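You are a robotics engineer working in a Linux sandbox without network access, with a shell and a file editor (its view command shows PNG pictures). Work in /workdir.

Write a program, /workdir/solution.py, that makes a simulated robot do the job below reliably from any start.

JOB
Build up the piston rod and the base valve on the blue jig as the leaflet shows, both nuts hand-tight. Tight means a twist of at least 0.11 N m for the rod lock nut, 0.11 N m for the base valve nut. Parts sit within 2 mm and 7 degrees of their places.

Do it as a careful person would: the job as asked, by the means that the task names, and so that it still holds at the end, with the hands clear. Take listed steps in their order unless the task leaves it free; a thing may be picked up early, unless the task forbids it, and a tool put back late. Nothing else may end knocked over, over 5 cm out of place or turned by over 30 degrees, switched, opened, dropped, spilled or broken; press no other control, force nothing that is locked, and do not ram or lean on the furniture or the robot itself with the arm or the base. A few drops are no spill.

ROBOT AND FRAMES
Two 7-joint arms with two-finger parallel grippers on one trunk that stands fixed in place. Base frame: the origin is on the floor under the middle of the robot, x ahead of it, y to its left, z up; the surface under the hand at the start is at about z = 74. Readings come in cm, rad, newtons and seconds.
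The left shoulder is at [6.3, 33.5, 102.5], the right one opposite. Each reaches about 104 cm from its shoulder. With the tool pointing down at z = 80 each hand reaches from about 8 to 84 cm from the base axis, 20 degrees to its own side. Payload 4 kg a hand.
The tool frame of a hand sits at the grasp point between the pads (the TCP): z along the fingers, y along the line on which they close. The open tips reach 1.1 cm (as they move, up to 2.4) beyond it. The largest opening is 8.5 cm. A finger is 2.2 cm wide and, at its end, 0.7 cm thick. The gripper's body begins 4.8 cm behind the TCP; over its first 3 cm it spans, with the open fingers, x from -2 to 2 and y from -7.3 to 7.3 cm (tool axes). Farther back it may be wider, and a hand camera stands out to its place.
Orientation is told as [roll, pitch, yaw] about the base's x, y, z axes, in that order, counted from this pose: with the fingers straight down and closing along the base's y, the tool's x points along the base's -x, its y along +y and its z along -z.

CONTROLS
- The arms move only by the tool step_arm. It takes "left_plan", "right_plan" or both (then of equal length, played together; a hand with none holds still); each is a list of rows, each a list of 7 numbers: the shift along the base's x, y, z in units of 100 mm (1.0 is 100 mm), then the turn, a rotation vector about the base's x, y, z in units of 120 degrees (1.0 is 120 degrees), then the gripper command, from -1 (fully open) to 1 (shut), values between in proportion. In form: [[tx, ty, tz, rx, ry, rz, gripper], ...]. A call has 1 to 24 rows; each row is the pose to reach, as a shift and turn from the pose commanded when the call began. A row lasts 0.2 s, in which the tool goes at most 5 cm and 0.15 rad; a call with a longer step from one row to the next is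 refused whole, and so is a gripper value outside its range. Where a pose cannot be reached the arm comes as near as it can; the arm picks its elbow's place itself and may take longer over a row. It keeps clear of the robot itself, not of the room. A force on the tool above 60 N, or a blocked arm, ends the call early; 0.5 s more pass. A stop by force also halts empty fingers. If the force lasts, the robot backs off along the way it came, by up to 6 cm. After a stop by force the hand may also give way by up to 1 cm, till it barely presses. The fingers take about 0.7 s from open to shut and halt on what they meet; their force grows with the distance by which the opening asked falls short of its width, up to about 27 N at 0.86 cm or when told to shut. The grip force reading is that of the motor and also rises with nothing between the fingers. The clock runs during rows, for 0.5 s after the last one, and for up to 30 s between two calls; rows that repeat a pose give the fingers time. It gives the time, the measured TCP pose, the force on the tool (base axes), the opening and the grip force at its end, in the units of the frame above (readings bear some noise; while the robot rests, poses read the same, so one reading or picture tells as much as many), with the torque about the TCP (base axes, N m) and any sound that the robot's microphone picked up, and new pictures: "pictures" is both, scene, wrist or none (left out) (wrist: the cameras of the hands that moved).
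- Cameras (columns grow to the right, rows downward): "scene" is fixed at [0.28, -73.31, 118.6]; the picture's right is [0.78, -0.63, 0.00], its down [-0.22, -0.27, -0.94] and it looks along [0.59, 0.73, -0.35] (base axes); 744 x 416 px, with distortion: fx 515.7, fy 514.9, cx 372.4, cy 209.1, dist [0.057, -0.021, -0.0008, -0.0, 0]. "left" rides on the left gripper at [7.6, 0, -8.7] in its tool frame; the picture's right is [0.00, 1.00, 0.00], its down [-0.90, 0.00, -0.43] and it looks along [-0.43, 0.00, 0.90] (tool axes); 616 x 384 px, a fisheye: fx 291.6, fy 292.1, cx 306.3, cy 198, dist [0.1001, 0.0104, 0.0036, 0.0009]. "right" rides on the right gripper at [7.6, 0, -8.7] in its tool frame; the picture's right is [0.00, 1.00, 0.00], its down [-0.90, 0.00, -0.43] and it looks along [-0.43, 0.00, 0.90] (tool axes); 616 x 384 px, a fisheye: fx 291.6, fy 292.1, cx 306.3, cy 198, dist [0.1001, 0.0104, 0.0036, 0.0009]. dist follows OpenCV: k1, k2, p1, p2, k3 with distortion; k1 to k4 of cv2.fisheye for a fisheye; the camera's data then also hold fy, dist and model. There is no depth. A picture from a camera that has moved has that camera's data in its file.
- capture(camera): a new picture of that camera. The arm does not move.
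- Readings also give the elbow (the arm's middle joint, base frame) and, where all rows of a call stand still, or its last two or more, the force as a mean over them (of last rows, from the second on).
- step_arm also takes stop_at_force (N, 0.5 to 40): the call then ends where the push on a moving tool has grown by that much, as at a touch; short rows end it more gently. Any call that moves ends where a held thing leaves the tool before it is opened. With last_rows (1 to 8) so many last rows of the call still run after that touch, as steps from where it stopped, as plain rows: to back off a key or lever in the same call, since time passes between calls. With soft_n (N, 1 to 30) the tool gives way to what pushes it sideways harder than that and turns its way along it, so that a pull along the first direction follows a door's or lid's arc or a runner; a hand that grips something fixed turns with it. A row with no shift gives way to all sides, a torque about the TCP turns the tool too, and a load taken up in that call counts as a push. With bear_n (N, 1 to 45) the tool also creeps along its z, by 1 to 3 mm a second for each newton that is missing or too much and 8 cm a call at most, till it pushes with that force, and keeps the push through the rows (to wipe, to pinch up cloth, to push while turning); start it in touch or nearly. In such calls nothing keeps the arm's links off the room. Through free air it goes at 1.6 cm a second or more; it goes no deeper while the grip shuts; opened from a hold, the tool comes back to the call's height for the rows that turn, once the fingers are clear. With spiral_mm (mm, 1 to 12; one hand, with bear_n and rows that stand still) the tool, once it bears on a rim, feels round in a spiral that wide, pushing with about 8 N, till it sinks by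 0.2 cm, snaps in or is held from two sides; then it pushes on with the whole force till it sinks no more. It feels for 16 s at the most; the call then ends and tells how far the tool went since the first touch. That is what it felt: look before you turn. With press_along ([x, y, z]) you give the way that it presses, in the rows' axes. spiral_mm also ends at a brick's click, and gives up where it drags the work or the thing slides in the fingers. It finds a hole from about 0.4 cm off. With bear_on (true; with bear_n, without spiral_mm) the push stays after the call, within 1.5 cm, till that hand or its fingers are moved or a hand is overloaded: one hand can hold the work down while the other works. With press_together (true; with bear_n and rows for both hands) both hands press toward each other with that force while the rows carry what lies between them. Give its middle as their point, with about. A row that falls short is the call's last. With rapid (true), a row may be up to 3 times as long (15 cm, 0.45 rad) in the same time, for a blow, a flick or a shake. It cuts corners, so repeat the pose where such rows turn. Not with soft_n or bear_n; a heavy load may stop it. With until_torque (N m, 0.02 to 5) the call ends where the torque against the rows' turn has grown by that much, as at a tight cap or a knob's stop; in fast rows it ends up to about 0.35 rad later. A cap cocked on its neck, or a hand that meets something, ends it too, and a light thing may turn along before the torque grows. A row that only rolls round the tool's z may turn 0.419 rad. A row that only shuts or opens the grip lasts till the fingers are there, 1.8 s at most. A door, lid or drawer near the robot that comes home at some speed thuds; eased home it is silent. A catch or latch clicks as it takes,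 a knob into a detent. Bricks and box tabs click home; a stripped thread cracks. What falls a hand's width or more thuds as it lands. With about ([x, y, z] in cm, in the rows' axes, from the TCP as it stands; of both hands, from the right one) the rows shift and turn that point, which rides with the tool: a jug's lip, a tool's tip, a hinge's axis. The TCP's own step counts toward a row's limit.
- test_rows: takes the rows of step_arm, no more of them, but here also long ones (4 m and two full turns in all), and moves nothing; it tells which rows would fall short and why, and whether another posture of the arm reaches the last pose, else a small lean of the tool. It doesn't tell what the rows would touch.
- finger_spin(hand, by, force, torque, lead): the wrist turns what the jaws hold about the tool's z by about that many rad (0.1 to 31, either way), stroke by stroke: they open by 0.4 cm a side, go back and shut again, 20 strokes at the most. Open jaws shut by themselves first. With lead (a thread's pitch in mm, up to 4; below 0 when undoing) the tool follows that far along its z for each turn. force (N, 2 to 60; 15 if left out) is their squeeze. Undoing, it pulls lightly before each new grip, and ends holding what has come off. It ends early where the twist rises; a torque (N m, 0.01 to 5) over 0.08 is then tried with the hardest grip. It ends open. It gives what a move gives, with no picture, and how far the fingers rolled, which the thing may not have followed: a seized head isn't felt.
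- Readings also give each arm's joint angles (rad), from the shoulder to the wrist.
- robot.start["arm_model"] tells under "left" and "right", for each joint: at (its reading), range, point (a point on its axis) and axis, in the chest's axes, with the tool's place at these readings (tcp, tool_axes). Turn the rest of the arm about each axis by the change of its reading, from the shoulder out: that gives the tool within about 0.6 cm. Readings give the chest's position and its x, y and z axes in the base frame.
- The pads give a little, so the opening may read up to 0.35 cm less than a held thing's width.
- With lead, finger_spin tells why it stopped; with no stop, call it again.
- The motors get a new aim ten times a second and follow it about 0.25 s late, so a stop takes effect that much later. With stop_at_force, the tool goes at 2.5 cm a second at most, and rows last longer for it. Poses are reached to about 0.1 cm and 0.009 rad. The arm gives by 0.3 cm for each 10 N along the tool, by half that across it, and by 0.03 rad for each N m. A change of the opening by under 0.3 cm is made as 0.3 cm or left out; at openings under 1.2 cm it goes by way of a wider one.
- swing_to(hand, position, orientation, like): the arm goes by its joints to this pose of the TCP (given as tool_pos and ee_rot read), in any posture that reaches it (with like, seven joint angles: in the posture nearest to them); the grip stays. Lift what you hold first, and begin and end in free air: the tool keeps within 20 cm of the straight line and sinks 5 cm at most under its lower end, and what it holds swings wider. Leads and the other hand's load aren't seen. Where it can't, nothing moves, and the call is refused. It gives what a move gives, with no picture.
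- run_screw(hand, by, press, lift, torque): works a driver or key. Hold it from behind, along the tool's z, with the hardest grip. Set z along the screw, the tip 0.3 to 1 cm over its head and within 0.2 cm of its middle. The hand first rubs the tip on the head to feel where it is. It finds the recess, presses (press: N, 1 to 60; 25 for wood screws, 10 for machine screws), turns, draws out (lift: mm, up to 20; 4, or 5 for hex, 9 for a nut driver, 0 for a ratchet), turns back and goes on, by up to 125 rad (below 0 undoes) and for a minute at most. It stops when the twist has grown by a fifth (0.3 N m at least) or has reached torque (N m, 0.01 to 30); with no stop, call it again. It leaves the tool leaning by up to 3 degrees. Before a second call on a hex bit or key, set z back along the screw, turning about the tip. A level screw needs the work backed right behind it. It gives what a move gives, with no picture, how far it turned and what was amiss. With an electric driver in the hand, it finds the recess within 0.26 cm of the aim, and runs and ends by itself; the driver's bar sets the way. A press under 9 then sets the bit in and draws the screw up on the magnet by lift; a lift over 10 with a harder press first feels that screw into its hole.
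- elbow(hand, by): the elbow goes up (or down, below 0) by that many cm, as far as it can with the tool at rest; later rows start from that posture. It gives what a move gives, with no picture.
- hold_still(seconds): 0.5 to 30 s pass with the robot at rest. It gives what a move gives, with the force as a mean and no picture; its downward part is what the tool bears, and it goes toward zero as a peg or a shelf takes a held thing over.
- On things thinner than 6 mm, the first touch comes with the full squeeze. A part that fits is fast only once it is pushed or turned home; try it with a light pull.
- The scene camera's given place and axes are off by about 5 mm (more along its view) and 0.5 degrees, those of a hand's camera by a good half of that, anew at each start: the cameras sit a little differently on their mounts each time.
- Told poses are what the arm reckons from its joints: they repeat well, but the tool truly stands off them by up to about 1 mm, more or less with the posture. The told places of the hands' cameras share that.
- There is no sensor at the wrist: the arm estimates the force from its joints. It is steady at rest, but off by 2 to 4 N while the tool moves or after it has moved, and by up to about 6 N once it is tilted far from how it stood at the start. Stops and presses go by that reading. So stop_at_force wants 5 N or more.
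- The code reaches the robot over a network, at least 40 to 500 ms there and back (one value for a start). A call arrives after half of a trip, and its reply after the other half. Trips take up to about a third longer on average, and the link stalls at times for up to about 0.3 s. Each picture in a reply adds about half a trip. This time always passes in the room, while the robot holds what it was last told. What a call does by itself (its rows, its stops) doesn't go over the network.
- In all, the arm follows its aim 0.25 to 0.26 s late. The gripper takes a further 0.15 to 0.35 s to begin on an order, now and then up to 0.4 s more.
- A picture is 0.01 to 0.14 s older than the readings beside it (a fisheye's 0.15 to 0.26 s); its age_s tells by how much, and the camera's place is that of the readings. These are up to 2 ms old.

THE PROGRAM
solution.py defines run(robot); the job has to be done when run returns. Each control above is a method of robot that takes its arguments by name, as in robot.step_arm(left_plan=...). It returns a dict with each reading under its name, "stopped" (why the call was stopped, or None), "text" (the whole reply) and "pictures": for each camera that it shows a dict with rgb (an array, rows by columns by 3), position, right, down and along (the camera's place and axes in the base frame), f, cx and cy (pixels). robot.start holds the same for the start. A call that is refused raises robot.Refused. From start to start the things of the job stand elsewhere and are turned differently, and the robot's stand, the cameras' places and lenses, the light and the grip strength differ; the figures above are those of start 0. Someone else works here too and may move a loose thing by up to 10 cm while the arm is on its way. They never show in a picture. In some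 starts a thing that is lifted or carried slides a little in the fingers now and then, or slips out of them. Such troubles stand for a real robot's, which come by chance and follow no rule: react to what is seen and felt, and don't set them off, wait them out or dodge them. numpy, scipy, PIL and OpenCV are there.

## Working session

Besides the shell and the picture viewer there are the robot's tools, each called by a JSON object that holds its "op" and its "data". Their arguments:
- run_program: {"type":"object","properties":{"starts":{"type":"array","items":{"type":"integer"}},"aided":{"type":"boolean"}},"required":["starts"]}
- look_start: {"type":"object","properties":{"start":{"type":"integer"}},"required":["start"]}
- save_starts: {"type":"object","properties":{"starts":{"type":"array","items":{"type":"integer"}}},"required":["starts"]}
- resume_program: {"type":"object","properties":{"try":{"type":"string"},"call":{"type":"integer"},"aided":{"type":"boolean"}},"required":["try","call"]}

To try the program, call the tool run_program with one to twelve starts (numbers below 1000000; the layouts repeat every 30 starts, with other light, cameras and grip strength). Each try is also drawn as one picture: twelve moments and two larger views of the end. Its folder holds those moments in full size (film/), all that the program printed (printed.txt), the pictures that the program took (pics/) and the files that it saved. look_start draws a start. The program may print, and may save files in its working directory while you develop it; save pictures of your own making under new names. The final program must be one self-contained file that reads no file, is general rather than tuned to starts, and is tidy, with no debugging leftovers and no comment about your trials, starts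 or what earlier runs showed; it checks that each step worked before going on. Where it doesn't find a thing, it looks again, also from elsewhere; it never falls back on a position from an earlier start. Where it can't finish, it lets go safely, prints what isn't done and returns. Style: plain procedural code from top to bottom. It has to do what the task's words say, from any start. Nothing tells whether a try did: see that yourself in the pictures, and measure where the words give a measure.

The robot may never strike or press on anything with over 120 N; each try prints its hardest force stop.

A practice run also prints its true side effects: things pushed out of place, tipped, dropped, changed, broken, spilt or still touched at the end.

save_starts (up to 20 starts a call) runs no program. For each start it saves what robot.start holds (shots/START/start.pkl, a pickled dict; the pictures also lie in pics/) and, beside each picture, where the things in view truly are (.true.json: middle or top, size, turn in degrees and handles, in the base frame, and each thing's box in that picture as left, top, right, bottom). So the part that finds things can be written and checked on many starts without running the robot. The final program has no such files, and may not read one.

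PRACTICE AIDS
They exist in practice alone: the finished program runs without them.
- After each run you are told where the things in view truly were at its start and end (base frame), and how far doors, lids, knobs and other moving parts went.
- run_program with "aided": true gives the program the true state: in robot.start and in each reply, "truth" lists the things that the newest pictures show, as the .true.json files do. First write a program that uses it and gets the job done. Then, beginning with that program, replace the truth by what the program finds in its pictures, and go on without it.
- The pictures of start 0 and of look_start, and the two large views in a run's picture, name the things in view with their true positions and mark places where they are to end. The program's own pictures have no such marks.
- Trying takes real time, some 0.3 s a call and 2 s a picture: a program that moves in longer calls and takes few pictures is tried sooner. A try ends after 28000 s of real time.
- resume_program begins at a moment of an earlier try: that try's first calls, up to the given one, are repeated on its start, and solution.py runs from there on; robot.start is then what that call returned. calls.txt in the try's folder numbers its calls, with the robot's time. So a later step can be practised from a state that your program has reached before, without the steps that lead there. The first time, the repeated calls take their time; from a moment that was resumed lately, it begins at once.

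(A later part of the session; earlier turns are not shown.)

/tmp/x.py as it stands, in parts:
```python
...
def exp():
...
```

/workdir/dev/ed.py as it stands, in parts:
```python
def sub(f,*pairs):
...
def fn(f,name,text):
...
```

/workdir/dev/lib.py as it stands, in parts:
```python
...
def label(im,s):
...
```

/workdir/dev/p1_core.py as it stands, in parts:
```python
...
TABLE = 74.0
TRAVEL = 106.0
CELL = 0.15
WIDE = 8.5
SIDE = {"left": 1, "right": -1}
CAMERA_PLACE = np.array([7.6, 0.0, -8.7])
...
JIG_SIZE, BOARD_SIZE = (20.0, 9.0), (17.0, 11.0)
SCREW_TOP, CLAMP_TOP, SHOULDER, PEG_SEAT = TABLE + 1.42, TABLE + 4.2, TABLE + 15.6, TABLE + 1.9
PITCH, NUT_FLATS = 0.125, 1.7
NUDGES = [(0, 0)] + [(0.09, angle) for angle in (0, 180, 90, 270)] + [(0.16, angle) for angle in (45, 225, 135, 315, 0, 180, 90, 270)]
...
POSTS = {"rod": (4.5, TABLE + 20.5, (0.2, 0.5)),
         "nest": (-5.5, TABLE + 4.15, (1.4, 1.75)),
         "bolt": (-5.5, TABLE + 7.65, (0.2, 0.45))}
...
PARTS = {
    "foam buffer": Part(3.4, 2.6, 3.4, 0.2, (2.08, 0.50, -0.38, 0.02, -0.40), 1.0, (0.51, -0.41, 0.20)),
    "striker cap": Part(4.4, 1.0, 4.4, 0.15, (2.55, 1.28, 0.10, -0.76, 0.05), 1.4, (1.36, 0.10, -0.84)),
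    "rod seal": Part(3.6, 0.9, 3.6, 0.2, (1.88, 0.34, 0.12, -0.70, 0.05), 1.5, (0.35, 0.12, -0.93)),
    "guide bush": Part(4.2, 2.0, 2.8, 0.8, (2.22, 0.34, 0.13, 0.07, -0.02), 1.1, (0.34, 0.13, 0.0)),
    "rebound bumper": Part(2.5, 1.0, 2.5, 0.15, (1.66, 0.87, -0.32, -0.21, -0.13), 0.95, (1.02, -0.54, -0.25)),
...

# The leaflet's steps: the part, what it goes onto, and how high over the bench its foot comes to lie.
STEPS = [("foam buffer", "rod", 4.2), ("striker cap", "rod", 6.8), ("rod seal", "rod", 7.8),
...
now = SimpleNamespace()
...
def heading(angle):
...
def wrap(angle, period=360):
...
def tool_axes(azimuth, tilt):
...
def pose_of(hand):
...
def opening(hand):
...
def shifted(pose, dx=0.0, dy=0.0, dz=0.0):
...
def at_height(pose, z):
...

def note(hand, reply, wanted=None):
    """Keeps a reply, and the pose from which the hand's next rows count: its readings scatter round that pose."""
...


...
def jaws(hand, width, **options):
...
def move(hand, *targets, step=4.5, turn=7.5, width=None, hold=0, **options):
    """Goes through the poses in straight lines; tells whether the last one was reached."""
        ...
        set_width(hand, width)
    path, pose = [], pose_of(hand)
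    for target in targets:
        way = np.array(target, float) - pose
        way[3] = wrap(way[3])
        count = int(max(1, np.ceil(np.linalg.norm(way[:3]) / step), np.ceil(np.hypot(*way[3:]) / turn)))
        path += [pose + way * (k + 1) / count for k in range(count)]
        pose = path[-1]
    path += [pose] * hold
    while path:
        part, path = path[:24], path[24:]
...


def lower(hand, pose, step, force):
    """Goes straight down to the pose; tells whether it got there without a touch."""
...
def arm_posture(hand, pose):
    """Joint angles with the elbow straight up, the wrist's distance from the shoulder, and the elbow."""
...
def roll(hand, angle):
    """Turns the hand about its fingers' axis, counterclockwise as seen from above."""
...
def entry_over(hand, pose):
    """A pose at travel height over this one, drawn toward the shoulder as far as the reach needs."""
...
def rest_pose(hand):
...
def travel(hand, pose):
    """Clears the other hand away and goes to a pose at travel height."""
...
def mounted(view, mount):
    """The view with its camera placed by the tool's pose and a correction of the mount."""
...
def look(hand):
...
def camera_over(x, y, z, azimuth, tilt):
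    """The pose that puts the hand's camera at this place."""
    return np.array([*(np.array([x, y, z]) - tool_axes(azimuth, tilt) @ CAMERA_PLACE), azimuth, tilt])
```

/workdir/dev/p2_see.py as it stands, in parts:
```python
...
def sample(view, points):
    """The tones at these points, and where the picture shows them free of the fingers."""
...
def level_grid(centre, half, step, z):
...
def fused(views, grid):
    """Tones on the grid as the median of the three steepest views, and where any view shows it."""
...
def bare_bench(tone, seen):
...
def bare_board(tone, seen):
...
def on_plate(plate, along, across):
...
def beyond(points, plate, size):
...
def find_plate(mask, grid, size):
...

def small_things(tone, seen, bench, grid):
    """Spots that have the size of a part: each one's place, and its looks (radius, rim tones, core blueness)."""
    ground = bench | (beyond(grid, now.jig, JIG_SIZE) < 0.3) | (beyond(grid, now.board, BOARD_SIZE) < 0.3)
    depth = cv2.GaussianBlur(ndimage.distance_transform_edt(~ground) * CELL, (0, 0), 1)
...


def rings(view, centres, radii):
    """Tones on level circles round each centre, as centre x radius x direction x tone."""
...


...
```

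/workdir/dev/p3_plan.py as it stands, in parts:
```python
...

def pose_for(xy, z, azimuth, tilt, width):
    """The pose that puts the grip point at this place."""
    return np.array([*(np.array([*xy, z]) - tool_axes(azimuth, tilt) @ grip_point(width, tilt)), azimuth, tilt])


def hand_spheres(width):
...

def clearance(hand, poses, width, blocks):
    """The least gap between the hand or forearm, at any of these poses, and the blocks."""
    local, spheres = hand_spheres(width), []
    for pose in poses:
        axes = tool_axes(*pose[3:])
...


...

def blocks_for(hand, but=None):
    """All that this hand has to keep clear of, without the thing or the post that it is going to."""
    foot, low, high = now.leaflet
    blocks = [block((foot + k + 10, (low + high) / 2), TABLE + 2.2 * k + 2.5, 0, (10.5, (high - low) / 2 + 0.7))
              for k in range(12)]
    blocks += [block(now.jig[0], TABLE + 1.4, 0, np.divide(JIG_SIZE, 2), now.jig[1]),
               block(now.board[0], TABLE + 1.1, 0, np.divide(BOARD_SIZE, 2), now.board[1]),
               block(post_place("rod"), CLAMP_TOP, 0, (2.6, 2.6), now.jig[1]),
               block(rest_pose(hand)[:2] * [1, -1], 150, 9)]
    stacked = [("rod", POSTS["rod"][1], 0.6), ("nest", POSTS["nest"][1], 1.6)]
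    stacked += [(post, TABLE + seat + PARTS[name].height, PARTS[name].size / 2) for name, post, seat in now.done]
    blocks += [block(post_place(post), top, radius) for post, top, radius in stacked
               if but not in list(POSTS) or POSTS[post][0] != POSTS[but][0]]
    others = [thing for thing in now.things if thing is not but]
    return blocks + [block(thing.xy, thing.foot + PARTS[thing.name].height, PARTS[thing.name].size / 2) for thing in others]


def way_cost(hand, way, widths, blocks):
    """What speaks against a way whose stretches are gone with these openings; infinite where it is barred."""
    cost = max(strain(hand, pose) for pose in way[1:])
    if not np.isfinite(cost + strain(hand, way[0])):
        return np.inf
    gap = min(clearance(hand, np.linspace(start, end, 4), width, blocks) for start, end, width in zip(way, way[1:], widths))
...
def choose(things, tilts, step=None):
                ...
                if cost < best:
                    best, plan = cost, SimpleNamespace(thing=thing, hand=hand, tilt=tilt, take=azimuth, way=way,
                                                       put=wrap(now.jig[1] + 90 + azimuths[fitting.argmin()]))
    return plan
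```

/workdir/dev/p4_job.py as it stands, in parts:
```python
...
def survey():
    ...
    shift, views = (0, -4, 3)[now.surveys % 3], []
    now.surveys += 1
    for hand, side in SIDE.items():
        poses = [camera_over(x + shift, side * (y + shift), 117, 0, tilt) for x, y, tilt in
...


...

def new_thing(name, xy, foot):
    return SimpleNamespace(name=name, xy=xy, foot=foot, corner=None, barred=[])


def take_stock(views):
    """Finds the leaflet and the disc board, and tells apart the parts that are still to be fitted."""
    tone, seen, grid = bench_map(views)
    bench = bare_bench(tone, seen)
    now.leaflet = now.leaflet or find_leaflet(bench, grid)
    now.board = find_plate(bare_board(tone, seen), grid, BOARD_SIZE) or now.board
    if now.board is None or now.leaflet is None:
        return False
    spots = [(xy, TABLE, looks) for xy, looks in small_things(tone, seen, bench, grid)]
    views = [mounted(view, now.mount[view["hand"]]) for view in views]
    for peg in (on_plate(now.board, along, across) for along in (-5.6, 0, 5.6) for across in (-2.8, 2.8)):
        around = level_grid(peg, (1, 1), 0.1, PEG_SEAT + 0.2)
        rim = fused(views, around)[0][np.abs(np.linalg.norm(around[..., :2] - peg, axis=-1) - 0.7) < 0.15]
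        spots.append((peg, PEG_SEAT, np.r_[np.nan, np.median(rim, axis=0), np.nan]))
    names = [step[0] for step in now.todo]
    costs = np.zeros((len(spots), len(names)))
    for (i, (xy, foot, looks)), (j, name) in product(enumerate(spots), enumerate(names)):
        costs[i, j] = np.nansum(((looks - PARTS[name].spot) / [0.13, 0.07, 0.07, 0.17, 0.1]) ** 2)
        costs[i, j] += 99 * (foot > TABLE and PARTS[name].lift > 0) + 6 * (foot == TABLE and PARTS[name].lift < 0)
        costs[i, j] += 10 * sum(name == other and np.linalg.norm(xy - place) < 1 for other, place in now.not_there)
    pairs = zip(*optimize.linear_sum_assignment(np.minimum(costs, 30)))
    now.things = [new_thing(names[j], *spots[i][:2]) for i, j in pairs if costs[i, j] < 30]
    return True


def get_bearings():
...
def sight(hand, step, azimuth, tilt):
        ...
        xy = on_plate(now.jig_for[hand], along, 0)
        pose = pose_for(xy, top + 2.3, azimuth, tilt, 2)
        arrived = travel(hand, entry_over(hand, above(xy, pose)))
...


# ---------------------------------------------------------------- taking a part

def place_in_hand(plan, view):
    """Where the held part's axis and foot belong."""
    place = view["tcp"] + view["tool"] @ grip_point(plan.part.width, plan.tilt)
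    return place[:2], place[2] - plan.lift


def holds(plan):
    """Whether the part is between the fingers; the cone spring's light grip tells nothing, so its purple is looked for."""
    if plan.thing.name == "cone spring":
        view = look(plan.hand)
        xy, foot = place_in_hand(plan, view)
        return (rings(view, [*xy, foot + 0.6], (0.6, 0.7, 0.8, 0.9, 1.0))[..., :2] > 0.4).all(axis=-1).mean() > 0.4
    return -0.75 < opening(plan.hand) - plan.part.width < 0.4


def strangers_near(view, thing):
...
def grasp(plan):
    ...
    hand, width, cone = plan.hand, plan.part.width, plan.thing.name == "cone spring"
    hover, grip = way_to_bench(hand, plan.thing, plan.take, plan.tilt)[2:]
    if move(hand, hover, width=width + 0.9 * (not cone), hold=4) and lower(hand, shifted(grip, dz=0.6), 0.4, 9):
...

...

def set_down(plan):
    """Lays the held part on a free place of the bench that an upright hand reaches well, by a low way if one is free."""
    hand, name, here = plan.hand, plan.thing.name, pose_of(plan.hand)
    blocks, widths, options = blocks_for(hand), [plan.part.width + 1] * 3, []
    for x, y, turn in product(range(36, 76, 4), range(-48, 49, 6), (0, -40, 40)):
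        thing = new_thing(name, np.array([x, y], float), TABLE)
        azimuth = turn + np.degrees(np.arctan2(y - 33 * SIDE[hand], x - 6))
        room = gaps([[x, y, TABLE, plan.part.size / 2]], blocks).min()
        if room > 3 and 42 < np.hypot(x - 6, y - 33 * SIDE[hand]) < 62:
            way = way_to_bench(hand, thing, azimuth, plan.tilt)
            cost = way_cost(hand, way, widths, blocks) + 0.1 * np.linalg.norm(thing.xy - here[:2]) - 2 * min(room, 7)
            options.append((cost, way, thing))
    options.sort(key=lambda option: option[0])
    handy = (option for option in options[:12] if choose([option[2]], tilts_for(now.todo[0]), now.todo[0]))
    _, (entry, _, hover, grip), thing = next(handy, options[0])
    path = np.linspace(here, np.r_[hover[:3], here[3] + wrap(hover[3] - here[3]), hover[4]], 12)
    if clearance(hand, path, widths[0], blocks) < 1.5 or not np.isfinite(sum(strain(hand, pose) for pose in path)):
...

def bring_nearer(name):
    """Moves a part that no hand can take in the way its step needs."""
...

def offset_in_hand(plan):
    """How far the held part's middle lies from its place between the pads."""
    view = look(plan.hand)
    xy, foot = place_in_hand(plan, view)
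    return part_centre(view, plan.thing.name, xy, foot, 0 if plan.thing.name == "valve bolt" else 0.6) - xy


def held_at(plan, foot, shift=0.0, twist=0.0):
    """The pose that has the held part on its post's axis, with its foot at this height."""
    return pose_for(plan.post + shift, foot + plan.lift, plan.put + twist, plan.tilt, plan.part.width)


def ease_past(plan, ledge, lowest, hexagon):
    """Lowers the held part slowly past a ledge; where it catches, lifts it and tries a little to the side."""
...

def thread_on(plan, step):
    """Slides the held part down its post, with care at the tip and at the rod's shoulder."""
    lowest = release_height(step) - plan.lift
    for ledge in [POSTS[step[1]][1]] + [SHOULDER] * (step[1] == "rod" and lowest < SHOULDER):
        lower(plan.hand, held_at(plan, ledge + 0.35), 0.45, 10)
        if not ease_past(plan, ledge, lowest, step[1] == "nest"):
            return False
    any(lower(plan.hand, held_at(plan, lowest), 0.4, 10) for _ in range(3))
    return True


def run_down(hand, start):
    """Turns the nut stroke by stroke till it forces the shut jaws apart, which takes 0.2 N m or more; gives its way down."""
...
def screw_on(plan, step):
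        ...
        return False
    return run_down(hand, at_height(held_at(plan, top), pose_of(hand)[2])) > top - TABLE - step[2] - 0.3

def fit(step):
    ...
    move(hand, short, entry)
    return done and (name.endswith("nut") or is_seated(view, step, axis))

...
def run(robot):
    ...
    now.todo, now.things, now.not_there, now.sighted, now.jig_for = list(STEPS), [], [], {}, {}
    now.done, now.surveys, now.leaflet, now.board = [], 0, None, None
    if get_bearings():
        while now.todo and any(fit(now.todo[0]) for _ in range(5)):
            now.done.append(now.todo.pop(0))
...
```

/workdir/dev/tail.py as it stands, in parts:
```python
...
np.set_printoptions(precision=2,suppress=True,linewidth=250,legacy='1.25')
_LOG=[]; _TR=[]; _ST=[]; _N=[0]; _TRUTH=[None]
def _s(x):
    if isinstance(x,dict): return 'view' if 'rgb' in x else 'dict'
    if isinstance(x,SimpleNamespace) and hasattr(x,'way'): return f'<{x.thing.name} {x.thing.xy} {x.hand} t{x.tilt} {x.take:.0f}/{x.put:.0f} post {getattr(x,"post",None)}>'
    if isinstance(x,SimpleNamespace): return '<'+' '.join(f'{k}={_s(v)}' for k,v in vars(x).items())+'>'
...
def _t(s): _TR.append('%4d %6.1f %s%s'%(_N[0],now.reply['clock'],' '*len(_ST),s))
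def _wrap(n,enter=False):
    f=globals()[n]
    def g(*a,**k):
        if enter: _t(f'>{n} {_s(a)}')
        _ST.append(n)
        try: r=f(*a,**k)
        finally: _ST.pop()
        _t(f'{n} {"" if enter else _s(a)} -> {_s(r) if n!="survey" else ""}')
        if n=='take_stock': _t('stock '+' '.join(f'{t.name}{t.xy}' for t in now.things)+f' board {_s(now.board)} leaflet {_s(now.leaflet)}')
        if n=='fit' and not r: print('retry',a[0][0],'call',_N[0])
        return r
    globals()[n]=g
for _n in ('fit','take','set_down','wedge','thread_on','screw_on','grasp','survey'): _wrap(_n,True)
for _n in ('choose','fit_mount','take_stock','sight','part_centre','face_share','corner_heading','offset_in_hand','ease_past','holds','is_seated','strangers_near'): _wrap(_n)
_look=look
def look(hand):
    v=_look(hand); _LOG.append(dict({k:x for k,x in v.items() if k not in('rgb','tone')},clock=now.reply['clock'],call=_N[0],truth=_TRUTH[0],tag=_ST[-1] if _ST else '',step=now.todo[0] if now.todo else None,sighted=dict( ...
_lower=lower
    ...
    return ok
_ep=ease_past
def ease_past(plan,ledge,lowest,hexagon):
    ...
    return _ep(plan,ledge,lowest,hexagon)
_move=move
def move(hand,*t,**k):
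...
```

```bash
cd /workdir/dev; mkdir -p bak; cp p?_*.py bak/; cat > /tmp/ed1.py <<'EOF'
from ed import *
# ---------------- p1
sub('p1_core.py',
'TRAVEL = 106.0\n','HOVER = TABLE + 5.5\nTRAVEL = 106.0\n',
'''SCREW_TOP, CLAMP_TOP, SHOULDER, PEG_SEAT = TABLE + 1.42, TABLE + 4.2, TABLE + 15.6, TABLE + 1.9
''','''JIG_TOP, SCREW_TOP, CLAMP_TOP, SHOULDER = TABLE + 1.2, TABLE + 1.42, TABLE + 4.2, TABLE + 15.6
BOARD_TOP, PEG_SEAT, PEG_TOP = TABLE + 0.8, TABLE + 1.9, TABLE + 3.1
LEAST_TILT, MOST_TILT = -44, 60
''',
'''# The leaflet's steps:''','''# Parts that have a right way up: how high their widest section is, and their widths just above it and at the top.
ONE_WAY = {"foam buffer": (1.1, 3.1, 2.6), "rod seal": (0.9, 3.6, 3.6), "guide bush": (0.6, 2.8, 2.8),
           "rod lock nut": (0.8, 1.45, 1.45), "valve bolt": (0.7, 0.8, 0.8), "cone spring": (0.1, 2.05, 1.5)}

# The leaflet's steps:''',
'''def note(hand, reply''','''def pose_with(point, place, azimuth, tilt):
    """The pose that puts this point of the tool's frame at this place."""
    return np.array([*(place - tool_axes(azimuth, tilt) @ point), azimuth, tilt])


def line_through(poses, step, turn):
    """Poses at most a step and a turn apart, along straight lines from the first pose through the others."""
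    path, pose = [], poses[0]
    for target in poses[1:]:
        way = np.array(target, float) - pose
        way[3] = wrap(way[3])
        count = int(max(1, np.ceil(np.linalg.norm(way[:3]) / step), np.ceil(np.hypot(*way[3:]) / turn)))
        path += [pose + way * (k + 1) / count for k in range(count)]
        pose = path[-1]
    return path


def note(hand, reply''',
'''    path, pose = [], pose_of(hand)
    for target in targets:
        way = np.array(target, float) - pose
        way[3] = wrap(way[3])
        count = int(max(1, np.ceil(np.linalg.norm(way[:3]) / step), np.ceil(np.hypot(*way[3:]) / turn)))
        path += [pose + way * (k + 1) / count for k in range(count)]
        pose = path[-1]
    path += [pose] * hold
''','''    path = line_through([pose_of(hand), *targets], step, turn)
    path += path[-1:] * hold
''',
'return np.array([*(np.array([x, y, z]) - tool_axes(azimuth, tilt) @ CAMERA_PLACE), azimuth, tilt])','return pose_with(CAMERA_PLACE, np.array([x, y, z]), azimuth, tilt)')
# ---------------- p2
sub('p2_see.py','''

def small_things(''','''
def pegs():
    return [on_plate(now.board, along, across) for along in (-5.6, 0, 5.6) for across in (-2.8, 2.8)]


def ground(points):
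    """The height of the jig's plate, the disc board or the bench under these points."""
    on_jig, on_board = beyond(points, now.jig, JIG_SIZE) < -0.25, beyond(points, now.board, BOARD_SIZE) < -0.25
    return np.where(on_jig, JIG_TOP, np.where(on_board, BOARD_TOP, TABLE))


def small_things(''',
'''def rings(view''','''def new_patches(tone, seen, bench, grid):
    """Place and tones of each patch of a part's size that was not there at first, and is no stack on a post."""
    new = (np.linalg.norm((tone - now.first_map) * [1, 1, 0.4], axis=-1) > 0.18) & seen & ~bench & ~bare_board(tone, seen)
    new &= ndimage.distance_transform_edt(~bench) * CELL < 6
    for along, _, _ in POSTS.values():
        new &= np.linalg.norm(grid[..., :2] - on_plate(now.jig, along, 0), axis=-1) > 2.4
    labels, count = ndimage.label(ndimage.binary_opening(new, np.ones((3, 3))))
    patches = [labels == label for label in np.flatnonzero(np.abs(np.bincount(labels.ravel()) * CELL ** 2 - 12.7) < 12)]
    return [(grid[patch][:, :2].mean(axis=0), np.median(tone[patch], axis=0)) for patch in patches]


def rings(view''')
open('p2_see.py','a').write('''

# ---------------------------------------------------------------- telling how a part lies

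def sections(name):
    part = PARTS[name]
    return ONE_WAY.get(name, (part.height, part.size, part.size))


def circle(width, height, toward, lean):
    """Points round a part's axis, which leans from upright toward a heading."""
    side, ahead, (cos, sin) = np.r_[heading(toward + 90), 0], np.r_[heading(toward), 0], heading(lean)
    up = np.array([0, 0, 1])
    return heading(np.arange(0, 360, 15)).T * width / 2 @ [cos * ahead - sin * up, side] + height * (sin * ahead + cos * up)


def rims(name, toward, lean):
    """Four circles that outline a part, counted from the middle of its widest section."""
    part, (base, neck, top) = PARTS[name], sections(name)
    outline = (part.size, 0), (part.size, base), (neck, base), (top, part.height)
    return np.array([circle(width, height - base / 2, toward, lean) for width, height in outline])


def resting(outline, xy):
    """Where the middle of the widest section is when a part with this outline rests at this place."""
    return np.array([*xy, (ground(outline + [*xy, 0]) - outline[..., 2]).max()])


def standing_out(view, grid):
    """How clearly each point of the grid differs from the bench and from the plates there, with holes filled."""
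    tone, clear = sample(view, grid)
    odd = np.linalg.norm(tone * [1, 1, 0.2], axis=-1)
    for plate, size in ((now.jig, JIG_SIZE), (now.board, BOARD_SIZE)):
        edge = beyond(grid, plate, size)
        if (edge < -0.3).sum() > 500:
            own = np.median(tone[edge < -0.3], axis=0)
            odd = np.where(edge < 0.8, np.minimum(odd, np.linalg.norm((tone - own) * [1, 1, 0.3], axis=-1)), odd)
    odd = cv2.morphologyEx((np.clip(odd / 0.12 - 0.7, 0, 1) * clear).astype(np.float32), cv2.MORPH_CLOSE, np.ones((3, 3)))
    return np.maximum(odd, ndimage.binary_erosion(ndimage.binary_fill_holes(odd > 0.5))).astype(np.float32)


def outline_match(views, masks, grid, points):
    """How well the views show something inside these rims and nothing just outside, up to 1."""
    total, band = 0.0, cv2.getStructuringElement(cv2.MORPH_ELLIPSE, (7, 7))
    for view, mask in zip(views, masks):
        ray = points - view["place"]
        flat = view["place"] + ray * (grid[0, 0, 2] - view["place"][2]) / ray[..., 2:]
        cells = ((flat - grid[0, 0])[..., 1::-1] / (grid[1, 0, 0] - grid[0, 0, 0]) * 16).astype(np.int32)
        shape = np.zeros(mask.shape, np.uint8)
        for pair in (cells[:2], cells[2:]):
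            cv2.fillConvexPoly(shape, cv2.convexHull(pair.reshape(-1, 2)), 1, shift=4)
        inside, inner, outer = (cv2.mean(mask, area)[0] for area in (shape, shape - cv2.erode(shape, band), cv2.dilate(shape, band) - shape))
        total += 0.3 * inside + 0.7 * inner - outer
    return total / len(views)


def fit_outline(views, name, guess):
    """How well the part's outline fits near this place, and where, toward what heading and by how much it leans."""
    def mismatch(values):
        outline = rims(name, *values[2:] * 40)
        return -outline_match(views, masks, grid, outline + resting(outline, values[:2]))

    def improved(values, step, tries):
        simplex = values + np.vstack([np.zeros(4), step * np.eye(4)])
        return optimize.minimize(mismatch, values, method="Nelder-Mead", options=dict(initial_simplex=simplex, maxfev=tries))

    grid = level_grid(guess, (6, 6), 0.07, float(ground(guess)) + 0.5)
    masks = [standing_out(view, grid) for view in views]
    away = np.linalg.norm(grid[..., :2] - guess, axis=-1)
    filled = cv2.GaussianBlur(np.mean(masks, axis=0), (0, 0), PARTS[name].size / 0.25) * np.exp(-(away / 5) ** 2)
    xy = grid.reshape(-1, 3)[filled.argmax(), :2]
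    lies = [(0, 0), (0, 180)] + [(toward, lean) for lean in (45, 100) for toward in range(0, 360, 45 if lean > 90 else 90)]
    fits = sorted((improved(np.r_[xy, np.divide(lie, 40)], 0.4, 70) for lie in lies), key=lambda fit: fit.fun)
    best = min((improved(fit.x, 0.2, 160) for fit in fits[:4]), key=lambda fit: fit.fun)
    lean = wrap(best.x[3] * 40)
    return -best.fun, best.x[:2], best.x[2] * 40 + 180 * (lean < 0), abs(lean)
''')
# ---------------- p3
fn('p3_plan.py','pose_for','''
def pose_for(xy, z, azimuth, tilt, width):
    """The pose that puts the grip point at this place."""
    return pose_with(grip_point(width, tilt), np.array([*xy, z]), azimuth, tilt)
''')
sub('p3_plan.py',
'''def clearance(hand, poses, width, blocks):
    """The least gap between the hand or forearm, at any of these poses, and the blocks."""
    local, spheres = hand_spheres(width), []
''','''def clearance(hand, poses, width, blocks, load=0.0):
    """The least gap between the blocks and the hand, the forearm or a load of this radius, at any of these poses."""
    local, spheres = np.vstack([hand_spheres(width), [-0.5, 0, finger_reach(width) - 0.5, load]]), []
''')
fn('p3_plan.py','blocks_for','''
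def blocks_for(hand, but=None):
    """All that this hand has to keep clear of, without the post or the thing that it is going to and what that lies on."""
    (foot, low, high), goal = now.leaflet, getattr(but, "xy", np.zeros(2))
    blocks = [block((foot + k + 10, (low + high) / 2), TABLE + 2.2 * k + 2.5, 0, (10.5, (high - low) / 2 + 0.7))
              for k in range(12)]
    blocks += [block(plate[0], top, 0, np.divide(size, 2), plate[1]) for plate, size, top in
               ((now.jig, JIG_SIZE, JIG_TOP), (now.board, BOARD_SIZE, BOARD_TOP)) if ground(goal) != top]
    blocks += [block(peg, PEG_TOP, 0.55) for peg in pegs() if np.linalg.norm(peg - goal) > 0.7]
    blocks += [block(post_place("rod"), CLAMP_TOP, 0, (2.4, 2.4), now.jig[1]), block(rest_pose(hand)[:2] * [1, -1], 150, 9)]
    stacked = [("rod", POSTS["rod"][1], 0.6), ("nest", POSTS["nest"][1], 1.6)]
    stacked += [(post, TABLE + seat + PARTS[name].height, PARTS[name].size / 2) for name, post, seat in now.done]
    blocks += [block(post_place(post), top, radius) for post, top, radius in stacked
               if but not in list(POSTS) or POSTS[post][0] != POSTS[but][0]]
    for thing in now.things:
        size, height = PARTS[thing.name][:2]
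        if thing.lean != 0:
            size, height = size + height, max(size, height)
        if thing is not but:
            blocks.append(block(thing.xy, thing.foot + height, size / 2))
    return blocks
''')
fn('p3_plan.py','way_to_bench','''
def lift_for(thing):
    """How far above a thing's foot the pads' corners can take it."""
    return max(PARTS[thing.name].lift, float(ground(thing.xy)) - thing.foot)


def way_to_bench(hand, thing, azimuth, tilt, plumb_view=False):
    """Entry, viewing pose, hover and grip for a thing that stands upright."""
    grip, hover = (pose_for(thing.xy, z, azimuth, tilt, PARTS[thing.name].width) for z in (thing.foot + lift_for(thing), HOVER))
    viewing = above(thing.xy, hover) if plumb_view else hover
    return [entry_over(hand, viewing), viewing, hover, grip]


def way_between(hand, start, goal, width, load):
    """A free way for a load that keeps low over the bench, with one corner at which it changes height; or None."""
    (low, high), blocks = sorted((start, goal), key=lambda pose: pose[2]), blocks_for(hand)
    corners = [low[:2], high[:2]] + [high[:2] + away * heading(angle) for away in (4, 9, 15, 24) for angle in range(0, 360, 30)]
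    corners.sort(key=lambda xy: 0.4 * np.linalg.norm(xy - low[:2]) + np.linalg.norm(xy - high[:2]))
    needed = np.clip(clearance(hand, [start, goal], width, blocks, load) - 0.1, 0.1, 1.2)
    for xy in corners:
        way = [np.r_[xy, start[2], high[3:]], np.r_[xy, goal[2], high[3:]], goal]
        poses = line_through([start, *way], 2, 5)
        if all(np.isfinite(strain(hand, pose)) for pose in poses) and clearance(hand, poses, width, blocks, load) > needed:
            if np.abs(np.diff([arm_posture(hand, pose)[0] for pose in poses], axis=0)).max() < 0.4:
                return way
    return None
''')
sub('p3_plan.py','''                    best, plan = cost, SimpleNamespace(thing=thing, hand=hand, tilt=tilt, take=azimuth, way=way,
                                                       put=wrap(now.jig[1] + 90 + azimuths[fitting.argmin()]))
    return plan''','''                    best, plan = cost, SimpleNamespace(
                        thing=thing, hand=hand, way=way, take=azimuth, put=wrap(now.jig[1] + 90 + azimuths[fitting.argmin()]),
                        tilt=tilt, width=width, point=grip_point(width, tilt), lift=lift_for(thing), rest=max(lift_for(thing), 0.06))
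    return plan


def choose_views(xy):
    """The hand and the poses from which this place is best seen from above and from the sides."""
    best, choice = np.inf, (None, [])
    for z, hand, azimuth in product((93, 100, 112), SIDE, range(-120, 121, 30)):
        blocks, ahead, aside = blocks_for(hand), (z - TABLE) * heading(azimuth), (z - TABLE) * heading(azimuth + 90)
        poses = [camera_over(*xy + shift, z, azimuth, 25) for shift in (0, -0.6 * ahead, 0.1 * ahead + 0.6 * aside, 0.1 * ahead - 0.6 * aside)]
        costs = np.array([way_cost(hand, [entry_over(hand, poses[0]), poses[0], pose], (WIDE, WIDE), blocks) for pose in poses])
        cost = np.minimum(costs, 8).sum() + 0.8 * z
        if cost < best and np.isfinite(costs[0]):
            best, choice = cost, (hand, [pose for pose, cost in zip(poses, costs) if np.isfinite(cost)])
    return choice


def turns_for(thing):
    """Grips for a fallen thing: cost, azimuth, width, the tilts for taking and laying down, and the lean left then."""
    size, height = PARTS[thing.name][:2]
    period, tipping = 360 if thing.name in ONE_WAY else 180, np.degrees(np.arctan2(size, height))
    grips = [(thing.toward, thing.lean), (thing.toward + 180, -thing.lean)]
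    if thing.lean == 180:
        grips = [(azimuth, lean) for azimuth in range(0, 360, 30) for lean in (180, -180)]
    turns = []
    for (azimuth, lean), first in product(grips, np.linspace(LEAST_TILT, MOST_TILT, 9)):
        for cost, goal, slack in ((0, 0, tipping - 15), (0, np.copysign(period, lean), tipping - 15), (12, np.copysign(90, lean), 20), (24, lean, 1)):
            last = np.clip(first + lean - goal, LEAST_TILT, MOST_TILT)
            if abs(lean - goal - last + first) < slack:
                turns.append((cost + abs(lean - goal - last + first) / 10, azimuth, size, first, last, lean - last + first))
        if abs(abs(lean) - 90) < 30:
            turns.append((26, azimuth + 90, height, first, first, abs(lean)))
    return sorted(turns)


def over_corner(point, width, tilt):
    """How high a point between the pads lies over their lowest corner."""
    return (finger_reach(width) - point[2]) * heading(tilt)[0] + point[0] * heading(tilt)[1] + 1.1 * abs(heading(tilt)[1])


def choose_turn(thing):
    """The best way to take a fallen thing and to lay it down upright, or else nearer to that; or None."""
    best, plan = np.inf, None
    middle = resting(rims(thing.name, thing.toward, thing.lean), thing.xy)
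    for (cost, azimuth, width, first, last, lean), hand in product(turns_for(thing), SIDE):
        if cost >= best:
            break
        depth = -rims(thing.name, 0, lean)[..., 2].min()
        points = [np.array([x, 0, finger_reach(width) - back]) for x in np.linspace(-0.9, 0.9, 7) for back in (0.15, 0.3, 0.6, 1)]
        points = [point for point in points if over_corner(point, width, first) < middle[2] - ground(thing.xy) - 0.1]
        points.sort(key=lambda point: max(over_corner(point, width, last), depth) + 0.1 * (abs(point[0]) + point[2]))
        for point in points[:1] + sorted(points, key=lambda point: over_corner(point, width, first))[:1]:
            grip, rest = pose_with(point, middle, wrap(azimuth), first), max(over_corner(point, width, last), depth) + 0.1
            way = [entry_over(hand, grip), shifted(grip, dz=5), grip]
            total = cost + 4 * (rest - depth) + way_cost(hand, way, [width + 1] * 2, blocks_for(hand, thing))
            if total < best:
                best, plan = total, SimpleNamespace(thing=thing, hand=hand, way=way, tilt=last, width=width, point=point, rest=rest)
    return plan


def choose_place(plan):
    """A free place from which the step can be done with the held part, and the poses over it and down on it; or None."""
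    hand, here, step = plan.hand, pose_of(plan.hand), now.todo[0]
    blocks, places = blocks_for(hand), level_grid((54, 0), (20, 52), 4, TABLE).reshape(-1, 3)
    room = gaps(np.c_[places, 0 * places[:, 0]], blocks).min(axis=1)
    reach = np.linalg.norm(places[:, :2] - [6, 33 * SIDE[hand]], axis=1)
    costs = 0.12 * np.linalg.norm(places[:, :2] - here[:2], axis=1) - 2 * np.minimum(room, 8) + np.maximum(np.abs(reach - 52) - 10, 0)
    for particular, place in product((True, False), places[np.argsort(costs)[:25]]):
        downs = [pose_with(plan.point, place + [0, 0, plan.rest], wrap(here[3] + turn), plan.tilt) for turn in range(-160, 181, 20)]
        ways = [[entry_over(hand, down), shifted(down, dz=5), down] for down in downs]
        efforts = [way_cost(hand, way, [plan.width + 1.2] * 2, blocks) + abs(wrap(way[2][3] - here[3])) / 30 for way in ways]
        thing = new_thing(plan.thing.name, place[:2], TABLE, 0)
        if np.isfinite(min(efforts)) and (not particular or choose([thing], tilts_for(step), step)):
            return thing, ways[np.argmin(efforts)]
    return None
''')
EOF
PYTHONPATH=. python /tmp/ed1.py; cat > /tmp/ed2.py <<'EOF'
from ed import *
F='p4_job.py'
fn(F,'new_thing','''
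def new_thing(name, xy, foot, lean):
    """A loose part; its lean is 0 when it stands upright, and None while that is not known."""
    return SimpleNamespace(name=name, xy=xy, foot=foot, lean=lean, toward=0.0, corner=None, barred=[])


def forget(thing):
    now.things = [other for other in now.things if other is not thing]


def known_as(name, xy, foot):
    """The thing of this name that was at this place before, or None."""
    return next((thing for thing in now.things if thing.name == name and np.linalg.norm(thing.xy - xy) < 0.9
                 and (thing.foot == PEG_SEAT) == (foot == PEG_SEAT)), None)


def unlikeness(name, xy, foot, looks):
    """What speaks against a spot being this part; one that has fallen may look quite other than upright."""
    cost = np.nansum(((looks - PARTS[name].spot) / [0.13, 0.07, 0.07, 0.17, 0.1]) ** 2)
    if foot == PEG_SEAT:
        cost += 99 * (PARTS[name].lift > 0)
    else:
        cost = min(cost + 6 * (PARTS[name].lift < 0) + 12 * np.isnan(looks[0]), 20 + np.log1p(cost))
    cost += 12 * sum(name == other and np.linalg.norm(xy - place) < 1.5 for other, place in now.not_there)
    return cost - 8 * (known_as(name, xy, foot) is not None)
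''')
fn(F,'take_stock','''
def take_stock(views):
    """Finds the leaflet and the disc board, and tells apart the parts that are still to be fitted."""
    tone, seen, grid = bench_map(views)
    bench, first = bare_bench(tone, seen), now.first_map is None
    now.leaflet = now.leaflet or find_leaflet(bench, grid)
    now.board = find_plate(bare_board(tone, seen), grid, BOARD_SIZE) or now.board
    if now.board is None or now.leaflet is None:
        return False
    now.first_map = tone if first else now.first_map
    spots = [(xy, TABLE, looks) for xy, looks in small_things(tone, seen, bench, grid)]
    spots += [(xy, float(ground(xy)), np.r_[np.nan, tones, np.nan]) for xy, tones in new_patches(tone, seen, bench, grid)
              if all(np.linalg.norm(xy - other) > looks[0] + 0.5 for other, _, looks in spots)]
    views = [mounted(view, now.mount[view["hand"]]) for view in views]
    for peg in pegs():
        around = level_grid(peg, (1, 1), 0.1, PEG_SEAT + 0.2)
        rim = fused(views, around)[0][np.abs(np.linalg.norm(around[..., :2] - peg, axis=-1) - 0.7) < 0.15]
        spots.append((peg, PEG_SEAT, np.r_[np.nan, np.median(rim, axis=0), np.nan]))
    names = [step[0] for step in now.todo]
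    costs = np.array([[unlikeness(name, *spot) for name in names] for spot in spots])
    found = [(names[j], *spots[i][:2]) for i, j in zip(*optimize.linear_sum_assignment(np.minimum(costs, 30))) if costs[i, j] < 30]
    now.things = [known_as(name, xy, foot) or new_thing(name, xy, foot, 0 if first or foot == PEG_SEAT else None)
                  for name, xy, foot in found]
    return True
''')
sub(F,'''# ---------------------------------------------------------------- taking a part
''','''def inspect(thing):
    """Looks at a thing from close by and from several sides to tell how it lies; forgets it if it is not there."""
    (hand, poses), name, views = choose_views(thing.xy), thing.name, []
    if poses and travel(hand, entry_over(hand, poses[0])):
        views = [look(hand) for pose in poses if move(hand, poses[0], pose, width=WIDE, hold=1)]
        move(hand, poses[0], entry_over(hand, poses[0]))
    match, xy, toward, lean = fit_outline(views, name, thing.xy) if views else (0, None, 0, 0)
    if match < 0.5:
        now.not_there.append((name, thing.xy))
        forget(thing)
        return
    if (name not in ONE_WAY and lean > 90):
        toward, lean = toward + 180, 180 - lean
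    thing.xy, thing.toward, thing.lean = xy, toward, 0 if lean < 15 else 180 if lean > 165 else lean
    thing.foot, thing.corner, thing.barred = float(ground(xy)), None, []


# ---------------------------------------------------------------- taking a part
''')
fn(F,'place_in_hand','''
def place_in_hand(plan, view):
    """Where the held part's axis and foot belong."""
    place = view["tcp"] + view["tool"] @ plan.point
    return place[:2], place[2] - plan.lift
''')
fn(F,'holds','''
def holds(plan):
    """Whether the part is between the fingers; the cone spring's light grip tells nothing, so its purple is looked for."""
    if plan.thing.name == "cone spring" and plan.thing.lean == 0:
        view = look(plan.hand)
        xy, foot = place_in_hand(plan, view)
        return (rings(view, [*xy, foot + 0.6], (0.6, 0.7, 0.8, 0.9, 1.0))[..., :2] > 0.4).all(axis=-1).mean() > 0.4
    return max(plan.width - 0.75, 0.12) < opening(plan.hand) < plan.width + 0.45
''')
fn(F,'grasp','''
def grasp(plan, hover, grip):
    """Goes down over the thing, takes it between the fingers and lifts it; tells whether it came along."""
    hand, thing, width = plan.hand, plan.thing, plan.width
    cone, thin = thing.name == "cone spring" and thing.lean == 0, thing.lean == 0 and plan.lift == 0
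    if move(hand, hover, width=width + 0.9 * (not cone), hold=4) and lower(hand, shifted(grip, dz=0.6), 0.4, 9):
        if cone:
            wedge(hand, grip)
        else:
            if thin:
                lower(hand, shifted(grip, dz=-0.4), 0.05, 5)
            elif not lower(hand, grip, 0.15, 9):
                move(hand, shifted(pose_of(hand), dz=0.1))
            jaws(hand, max(width - 1, 0))
            if not holds(plan):
                jaws(hand, width + 0.9)
        move(hand, shifted(grip, dz=2), step=0.3)
    move(hand, hover, step=1.5)
    if holds(plan):
        forget(thing)
        return True
    thing.lean = None
    return False
''')
fn(F,'take','''
def take(plan):
    """Makes sure of the planned thing from close by and lifts it; where it is not as planned, notes that instead."""
    thing, hand, (entry, viewing) = plan.thing, plan.hand, plan.way[:2]
    if not (travel(hand, entry) and move(hand, viewing, width=plan.width + 3, hold=1)):
        thing.barred.append((hand, round(plan.take), plan.tilt))
        return False
    view, crowded = look(hand), False
    xy = part_centre(view, thing.name, thing.xy, thing.foot, 0.84)
    shift, thing.xy = np.linalg.norm(xy - thing.xy), xy
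    if face_share(view, thing.name, xy, thing.foot) < 0.7:
        thing.lean = None
    elif now.surveyed_for is not now.todo[0] and strangers_near(view, thing):
        crowded = True
    elif thing.name.endswith(("nut", "bolt")) and thing.corner is None:
        thing.corner = corner_heading(view, [*xy, thing.foot + 0.7], 0.92)
    elif shift < 0.6 and grasp(plan, *way_to_bench(hand, thing, plan.take, plan.tilt)[2:]):
        return True
    move(hand, viewing, entry)
    if crowded:
        take_stock(survey())
    return False


def carry(plan, goal):
    """Takes the held part to a pose, low over the bench where such a way is free; tells whether the hand got there."""
    hand = plan.hand
    way = way_between(hand, pose_of(hand), goal, plan.width, PARTS[plan.thing.name].size / 2)
    if way is not None and move(hand, *way, step=3, hold=1):
        return True
    return holds(plan) and travel(hand, entry_over(hand, goal)) and move(hand, goal, step=3, hold=1)
''')
fn(F,'set_down','''
def set_down(plan):
    """Lays the held part on a free place of the bench, or back where it was if there is none."""
    hand, back = plan.hand, (plan.thing, [plan.way[0], *plan.way[-2:]])
    thing, (entry, hover, down) = choose_place(plan) or back
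    carry(plan, hover)
    if not holds(plan):
        take_stock(survey())
        return
    if lower(hand, shifted(down, dz=1), 0.4, 9):
        lower(hand, down, 0.1, 6)
    jaws(hand, plan.width + 1.2)
    move(hand, hover, entry, step=2)
    thing.lean = 0 if plan.thing.lean == 0 else None
    now.things.append(thing)
''')
fn(F,'bring_nearer','''
def stand_up(name):
    """Sees to it that a part of this name is known to stand upright; tells whether that came about."""
    last_survey = now.surveys + 6
    for _ in range(24):
        things = [thing for thing in now.things if thing.name == name]
        if any(thing.lean == 0 for thing in things):
            return True
        if not things and now.surveys >= last_survey:
            break
        if not things:
            take_stock(survey())
        elif things[0].lean is None:
            inspect(things[0])
        else:
            plan = choose_turn(things[0])
            if plan is None:
                break
            if travel(plan.hand, plan.way[0]) and grasp(plan, *plan.way[1:]):
                set_down(plan)
    return False
''')
fn(F,'offset_in_hand','''
def offset_in_hand(plan):
    """How far the held part's middle lies from its place between the pads; an upright hand's camera tells that only sideways."""
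    view, across = look(plan.hand), heading(plan.put + 90)
    xy, foot = place_in_hand(plan, view)
    offset = part_centre(view, plan.thing.name, xy, foot, 0 if plan.thing.name == "valve bolt" else 0.6) - xy
    return offset if plan.tilt > 15 else across * (offset @ across)
''')
fn(F,'thread_on','''
def thread_on(plan, step):
    """Slides the held part down its post, with care at the tip and at the rod's shoulder; tells whether it got to its seat."""
    lowest = release_height(step) - plan.lift
    for ledge in [POSTS[step[1]][1]] + [SHOULDER] * (step[1] == "rod" and lowest < SHOULDER):
        lower(plan.hand, held_at(plan, ledge + 0.35), 0.45, 10)
        if not ease_past(plan, ledge, lowest, step[1] == "nest"):
            return False
    any(lower(plan.hand, held_at(plan, lowest), 0.4, force) for force in (10, 10, 16))
    return pose_of(plan.hand)[2] < held_at(plan, lowest)[2] + 0.4
''')
fn(F,'run_down','''
def run_down(hand, start, way):
    """Turns the nut stroke by stroke; it is tight when, at the end of its way, it forces the shut jaws apart (0.2 N m or more)."""
    sunk = 0.0
    for _ in range(32):
        jaws(hand, 0)
        if opening(hand) < NUT_FLATS - 0.3:
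            return False
        free = opening(hand) < NUT_FLATS + 0.1
        move(hand, shifted(start, dz=-sunk - PITCH / 3))
        for _ in range(3):
            roll(hand, -40)
            if free and opening(hand) > NUT_FLATS + 0.1 and sunk > way - 0.35:
                return True
        sunk = min(sunk + PITCH / 3, way + 0.1)
        jaws(hand, NUT_FLATS + 1)
        roll(hand, wrap(start[3] - pose_of(hand)[3]))
    return False
''')
sub(F,'return run_down(hand, at_height(held_at(plan, top), pose_of(hand)[2])) > top - TABLE - step[2] - 0.3','return run_down(hand, at_height(held_at(plan, top), pose_of(hand)[2]), top - TABLE - step[2])',
 'plan.tilt, plan.part.width)\n\n\ndef ease_past','plan.tilt, plan.width)\n\n\ndef ease_past',
 '    now.surveys += 1\n','    now.surveys, now.surveyed_for = now.surveys + 1, now.todo[0]\n')
fn(F,'fit','''
def put_on(plan, step):
    """Carries the held part to its post and fits it; tells whether it is in its place."""
    hand, name, axis = plan.hand, plan.thing.name, plan.post
    entry, short, over, _ = way_to_post(hand, step, axis, plan.put, plan.tilt)
    arrived = carry(plan, short)
    if not holds(plan):
        take_stock(survey())
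        return False
    offset = offset_in_hand(plan)
    if not arrived or np.linalg.norm(offset) > 0.55:
        set_down(plan)
        return False
    plan.post = axis - offset
    move(hand, at_height(held_at(plan, TABLE), over[2]), step=1.5, hold=1)
    done = screw_on(plan, step) if name.endswith("nut") else thread_on(plan, step)
    held = name.endswith("nut") and done or holds(plan)
    if held and not done:
        move(hand, over, step=0.5)
        move(hand, short)
        set_down(plan)
        return False
    jaws(hand, plan.width + 1.2)
    clear = shifted(over, dz=0.5) if plan.tilt < 15 else shifted(pose_of(hand), dz=0.3)
    move(hand, clear, shifted(clear, *-6 * heading(plan.put), 0.5), step=1.5)
    seen = face_share(look(hand), name, axis, TABLE + step[2], glare=1.4 if held else 0.5)
    move(hand, short, entry)
    if held or (seen > 0.4 and not name.endswith("nut")):
        return True
    take_stock(survey())
    return False


def fit(step):
    """Does one step of the leaflet; a part that no hand can take as the step needs is first moved to where one can."""
    for _ in range(20):
        if not stand_up(step[0]):
            return False
        things = [thing for thing in now.things if thing.name == step[0] and thing.lean == 0]
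        direct = choose(things, tilts_for(step), step)
        plan = direct or choose(things, (0, 7, 38, 30, 46, 22, 54, 14) if step[0] == "cone spring" else (38, 30, 46, 22, 54, 14, 7, 0))
        if plan is None:
            return False
        now.hand, plan.post = plan.hand, direct and sight(plan.hand, step, plan.put, plan.tilt)
        if take(plan):
            if not direct:
                set_down(plan)
            elif put_on(plan, step):
                return True
    return False
''')
fn(F,'is_seated','')
sub(F,'now.done, now.surveys, now.leaflet, now.board = [], 0, None, None','now.done, now.surveys, now.leaflet, now.board, now.first_map = [], 0, None, None, None',
'while now.todo and any(fit(now.todo[0]) for _ in range(5)):','while now.todo and fit(now.todo[0]):')
sub('tail.py',"""    if isinstance(x,SimpleNamespace) and hasattr(x,'way'): return f'<{x.thing.name} {x.thing.xy} {x.hand} t{x.tilt} {x.take:.0f}/{x.put:.0f} post {getattr(x,"post",None)}>'""",
"""    if isinstance(x,SimpleNamespace) and hasattr(x,'take'): return f'<{x.thing.name} {x.thing.xy} {x.hand} t{x.tilt} {x.take:.0f}/{x.put:.0f} post {getattr(x,"post",None)}>'
    if isinstance(x,SimpleNamespace) and hasattr(x,'way'): return f'<turn {x.thing.name} {x.hand} grip {x.way[-1]} -> t{x.tilt:.0f} w{x.width} pt {x.point} rest {x.rest:.2f}>'
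    if isinstance(x,SimpleNamespace) and hasattr(x,'lean'): return f'<{x.name} {x.xy} foot {x.foot:.1f} lean {_s(x.lean)} to {x.toward:.0f}>'""",
"""        if n=='fit' and not r: print('retry',a[0][0],'call',_N[0])
""","""        if n=='fit_outline': _t('truth '+_true(a[1],a[2]))
        if n=='carry': h=a[0].hand; _t(f'elbow off {np.array(now.reply[h+"_elbow"])-arm_posture(h,pose_of(h))[2]}')
""",
"def _wrap(n,enter","""def _true(name,xy):
    return ' '.join(f"{t['name']} {t['centre']} yaw {t['yaw']} tilt {t.get('tilt')}" for t in (_TRUTH[0] or []) if np.hypot(*np.subtract(t['centre'][:2],xy))<3.5)
def _wrap(n,enter""",
"('fit','take','set_down','wedge','thread_on','screw_on','grasp','survey')","('fit','take','set_down','wedge','thread_on','screw_on','grasp','survey','inspect','put_on')",
"'holds','is_seated','strangers_near')","'holds','strangers_near','carry','way_between','choose_turn','choose_place','fit_outline')",
"f'{t.name}{t.xy}' for t in now.things","f'{t.name}{t.xy}{\"\" if t.lean==0 else t.lean}' for t in now.things",
"sighted=dict(now.sighted),","sighted=dict(now.sighted),jig=getattr(now,'jig',None),board=getattr(now,'board',None),mount=dict(now.mount),target=_TARGET[0],",
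"_TRUTH=[None]","_TRUTH=[None]; _TARGET=[None]",
"        _ST.append(n)\n","        _ST.append(n)\n        if n=='inspect': _TARGET[0]=(a[0].name,a[0].xy.copy(),_N[0])\n")
s=open('tail.py').read(); i=s.index('_ep=ease_past'); j=s.index('_move=move'); open('tail.py','w').write(s[:i]+s[j:])
EOF
PYTHONPATH=. python /tmp/ed2.py; grep -n "plan.part" p*.py; cat e19.py | head -40
```

```text
from lib import *
K=pickle.load(open('stock.pkl','rb'))
full={'foam':'foam buffer','cap':'striker cap','seal':'rod seal','bush':'guide bush','bumper':'rebound bumper','spring':'top-out spring','collar':'spring collar','stop':'stop plate','small':'small disc','large':'large disc','piston':'banded piston','sleeve':'spacer sleeve','lock nut':'rod lock nut','bolt':'valve bolt','body':'valve body','cone':'cone spring','base nut':'base valve nut'}
for r in sorted(K):
    now.jig,now.board,now.leaflet,L=K[r]; now.hand=None
    now.things=[new_thing(full[n],xy,TABLE) for n,xy in L if n in('cone','base nut')]
    step=STEPS[18]; now.done=STEPS[:18]
    T=[t for t in now.things if t.name==step[0]]
    p=choose(T,(0,),step)
    print(r,r%30,'jig',now.jig[0],'cone',T[0].xy,p and (p.hand,round(p.take),round(p.put)))
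```

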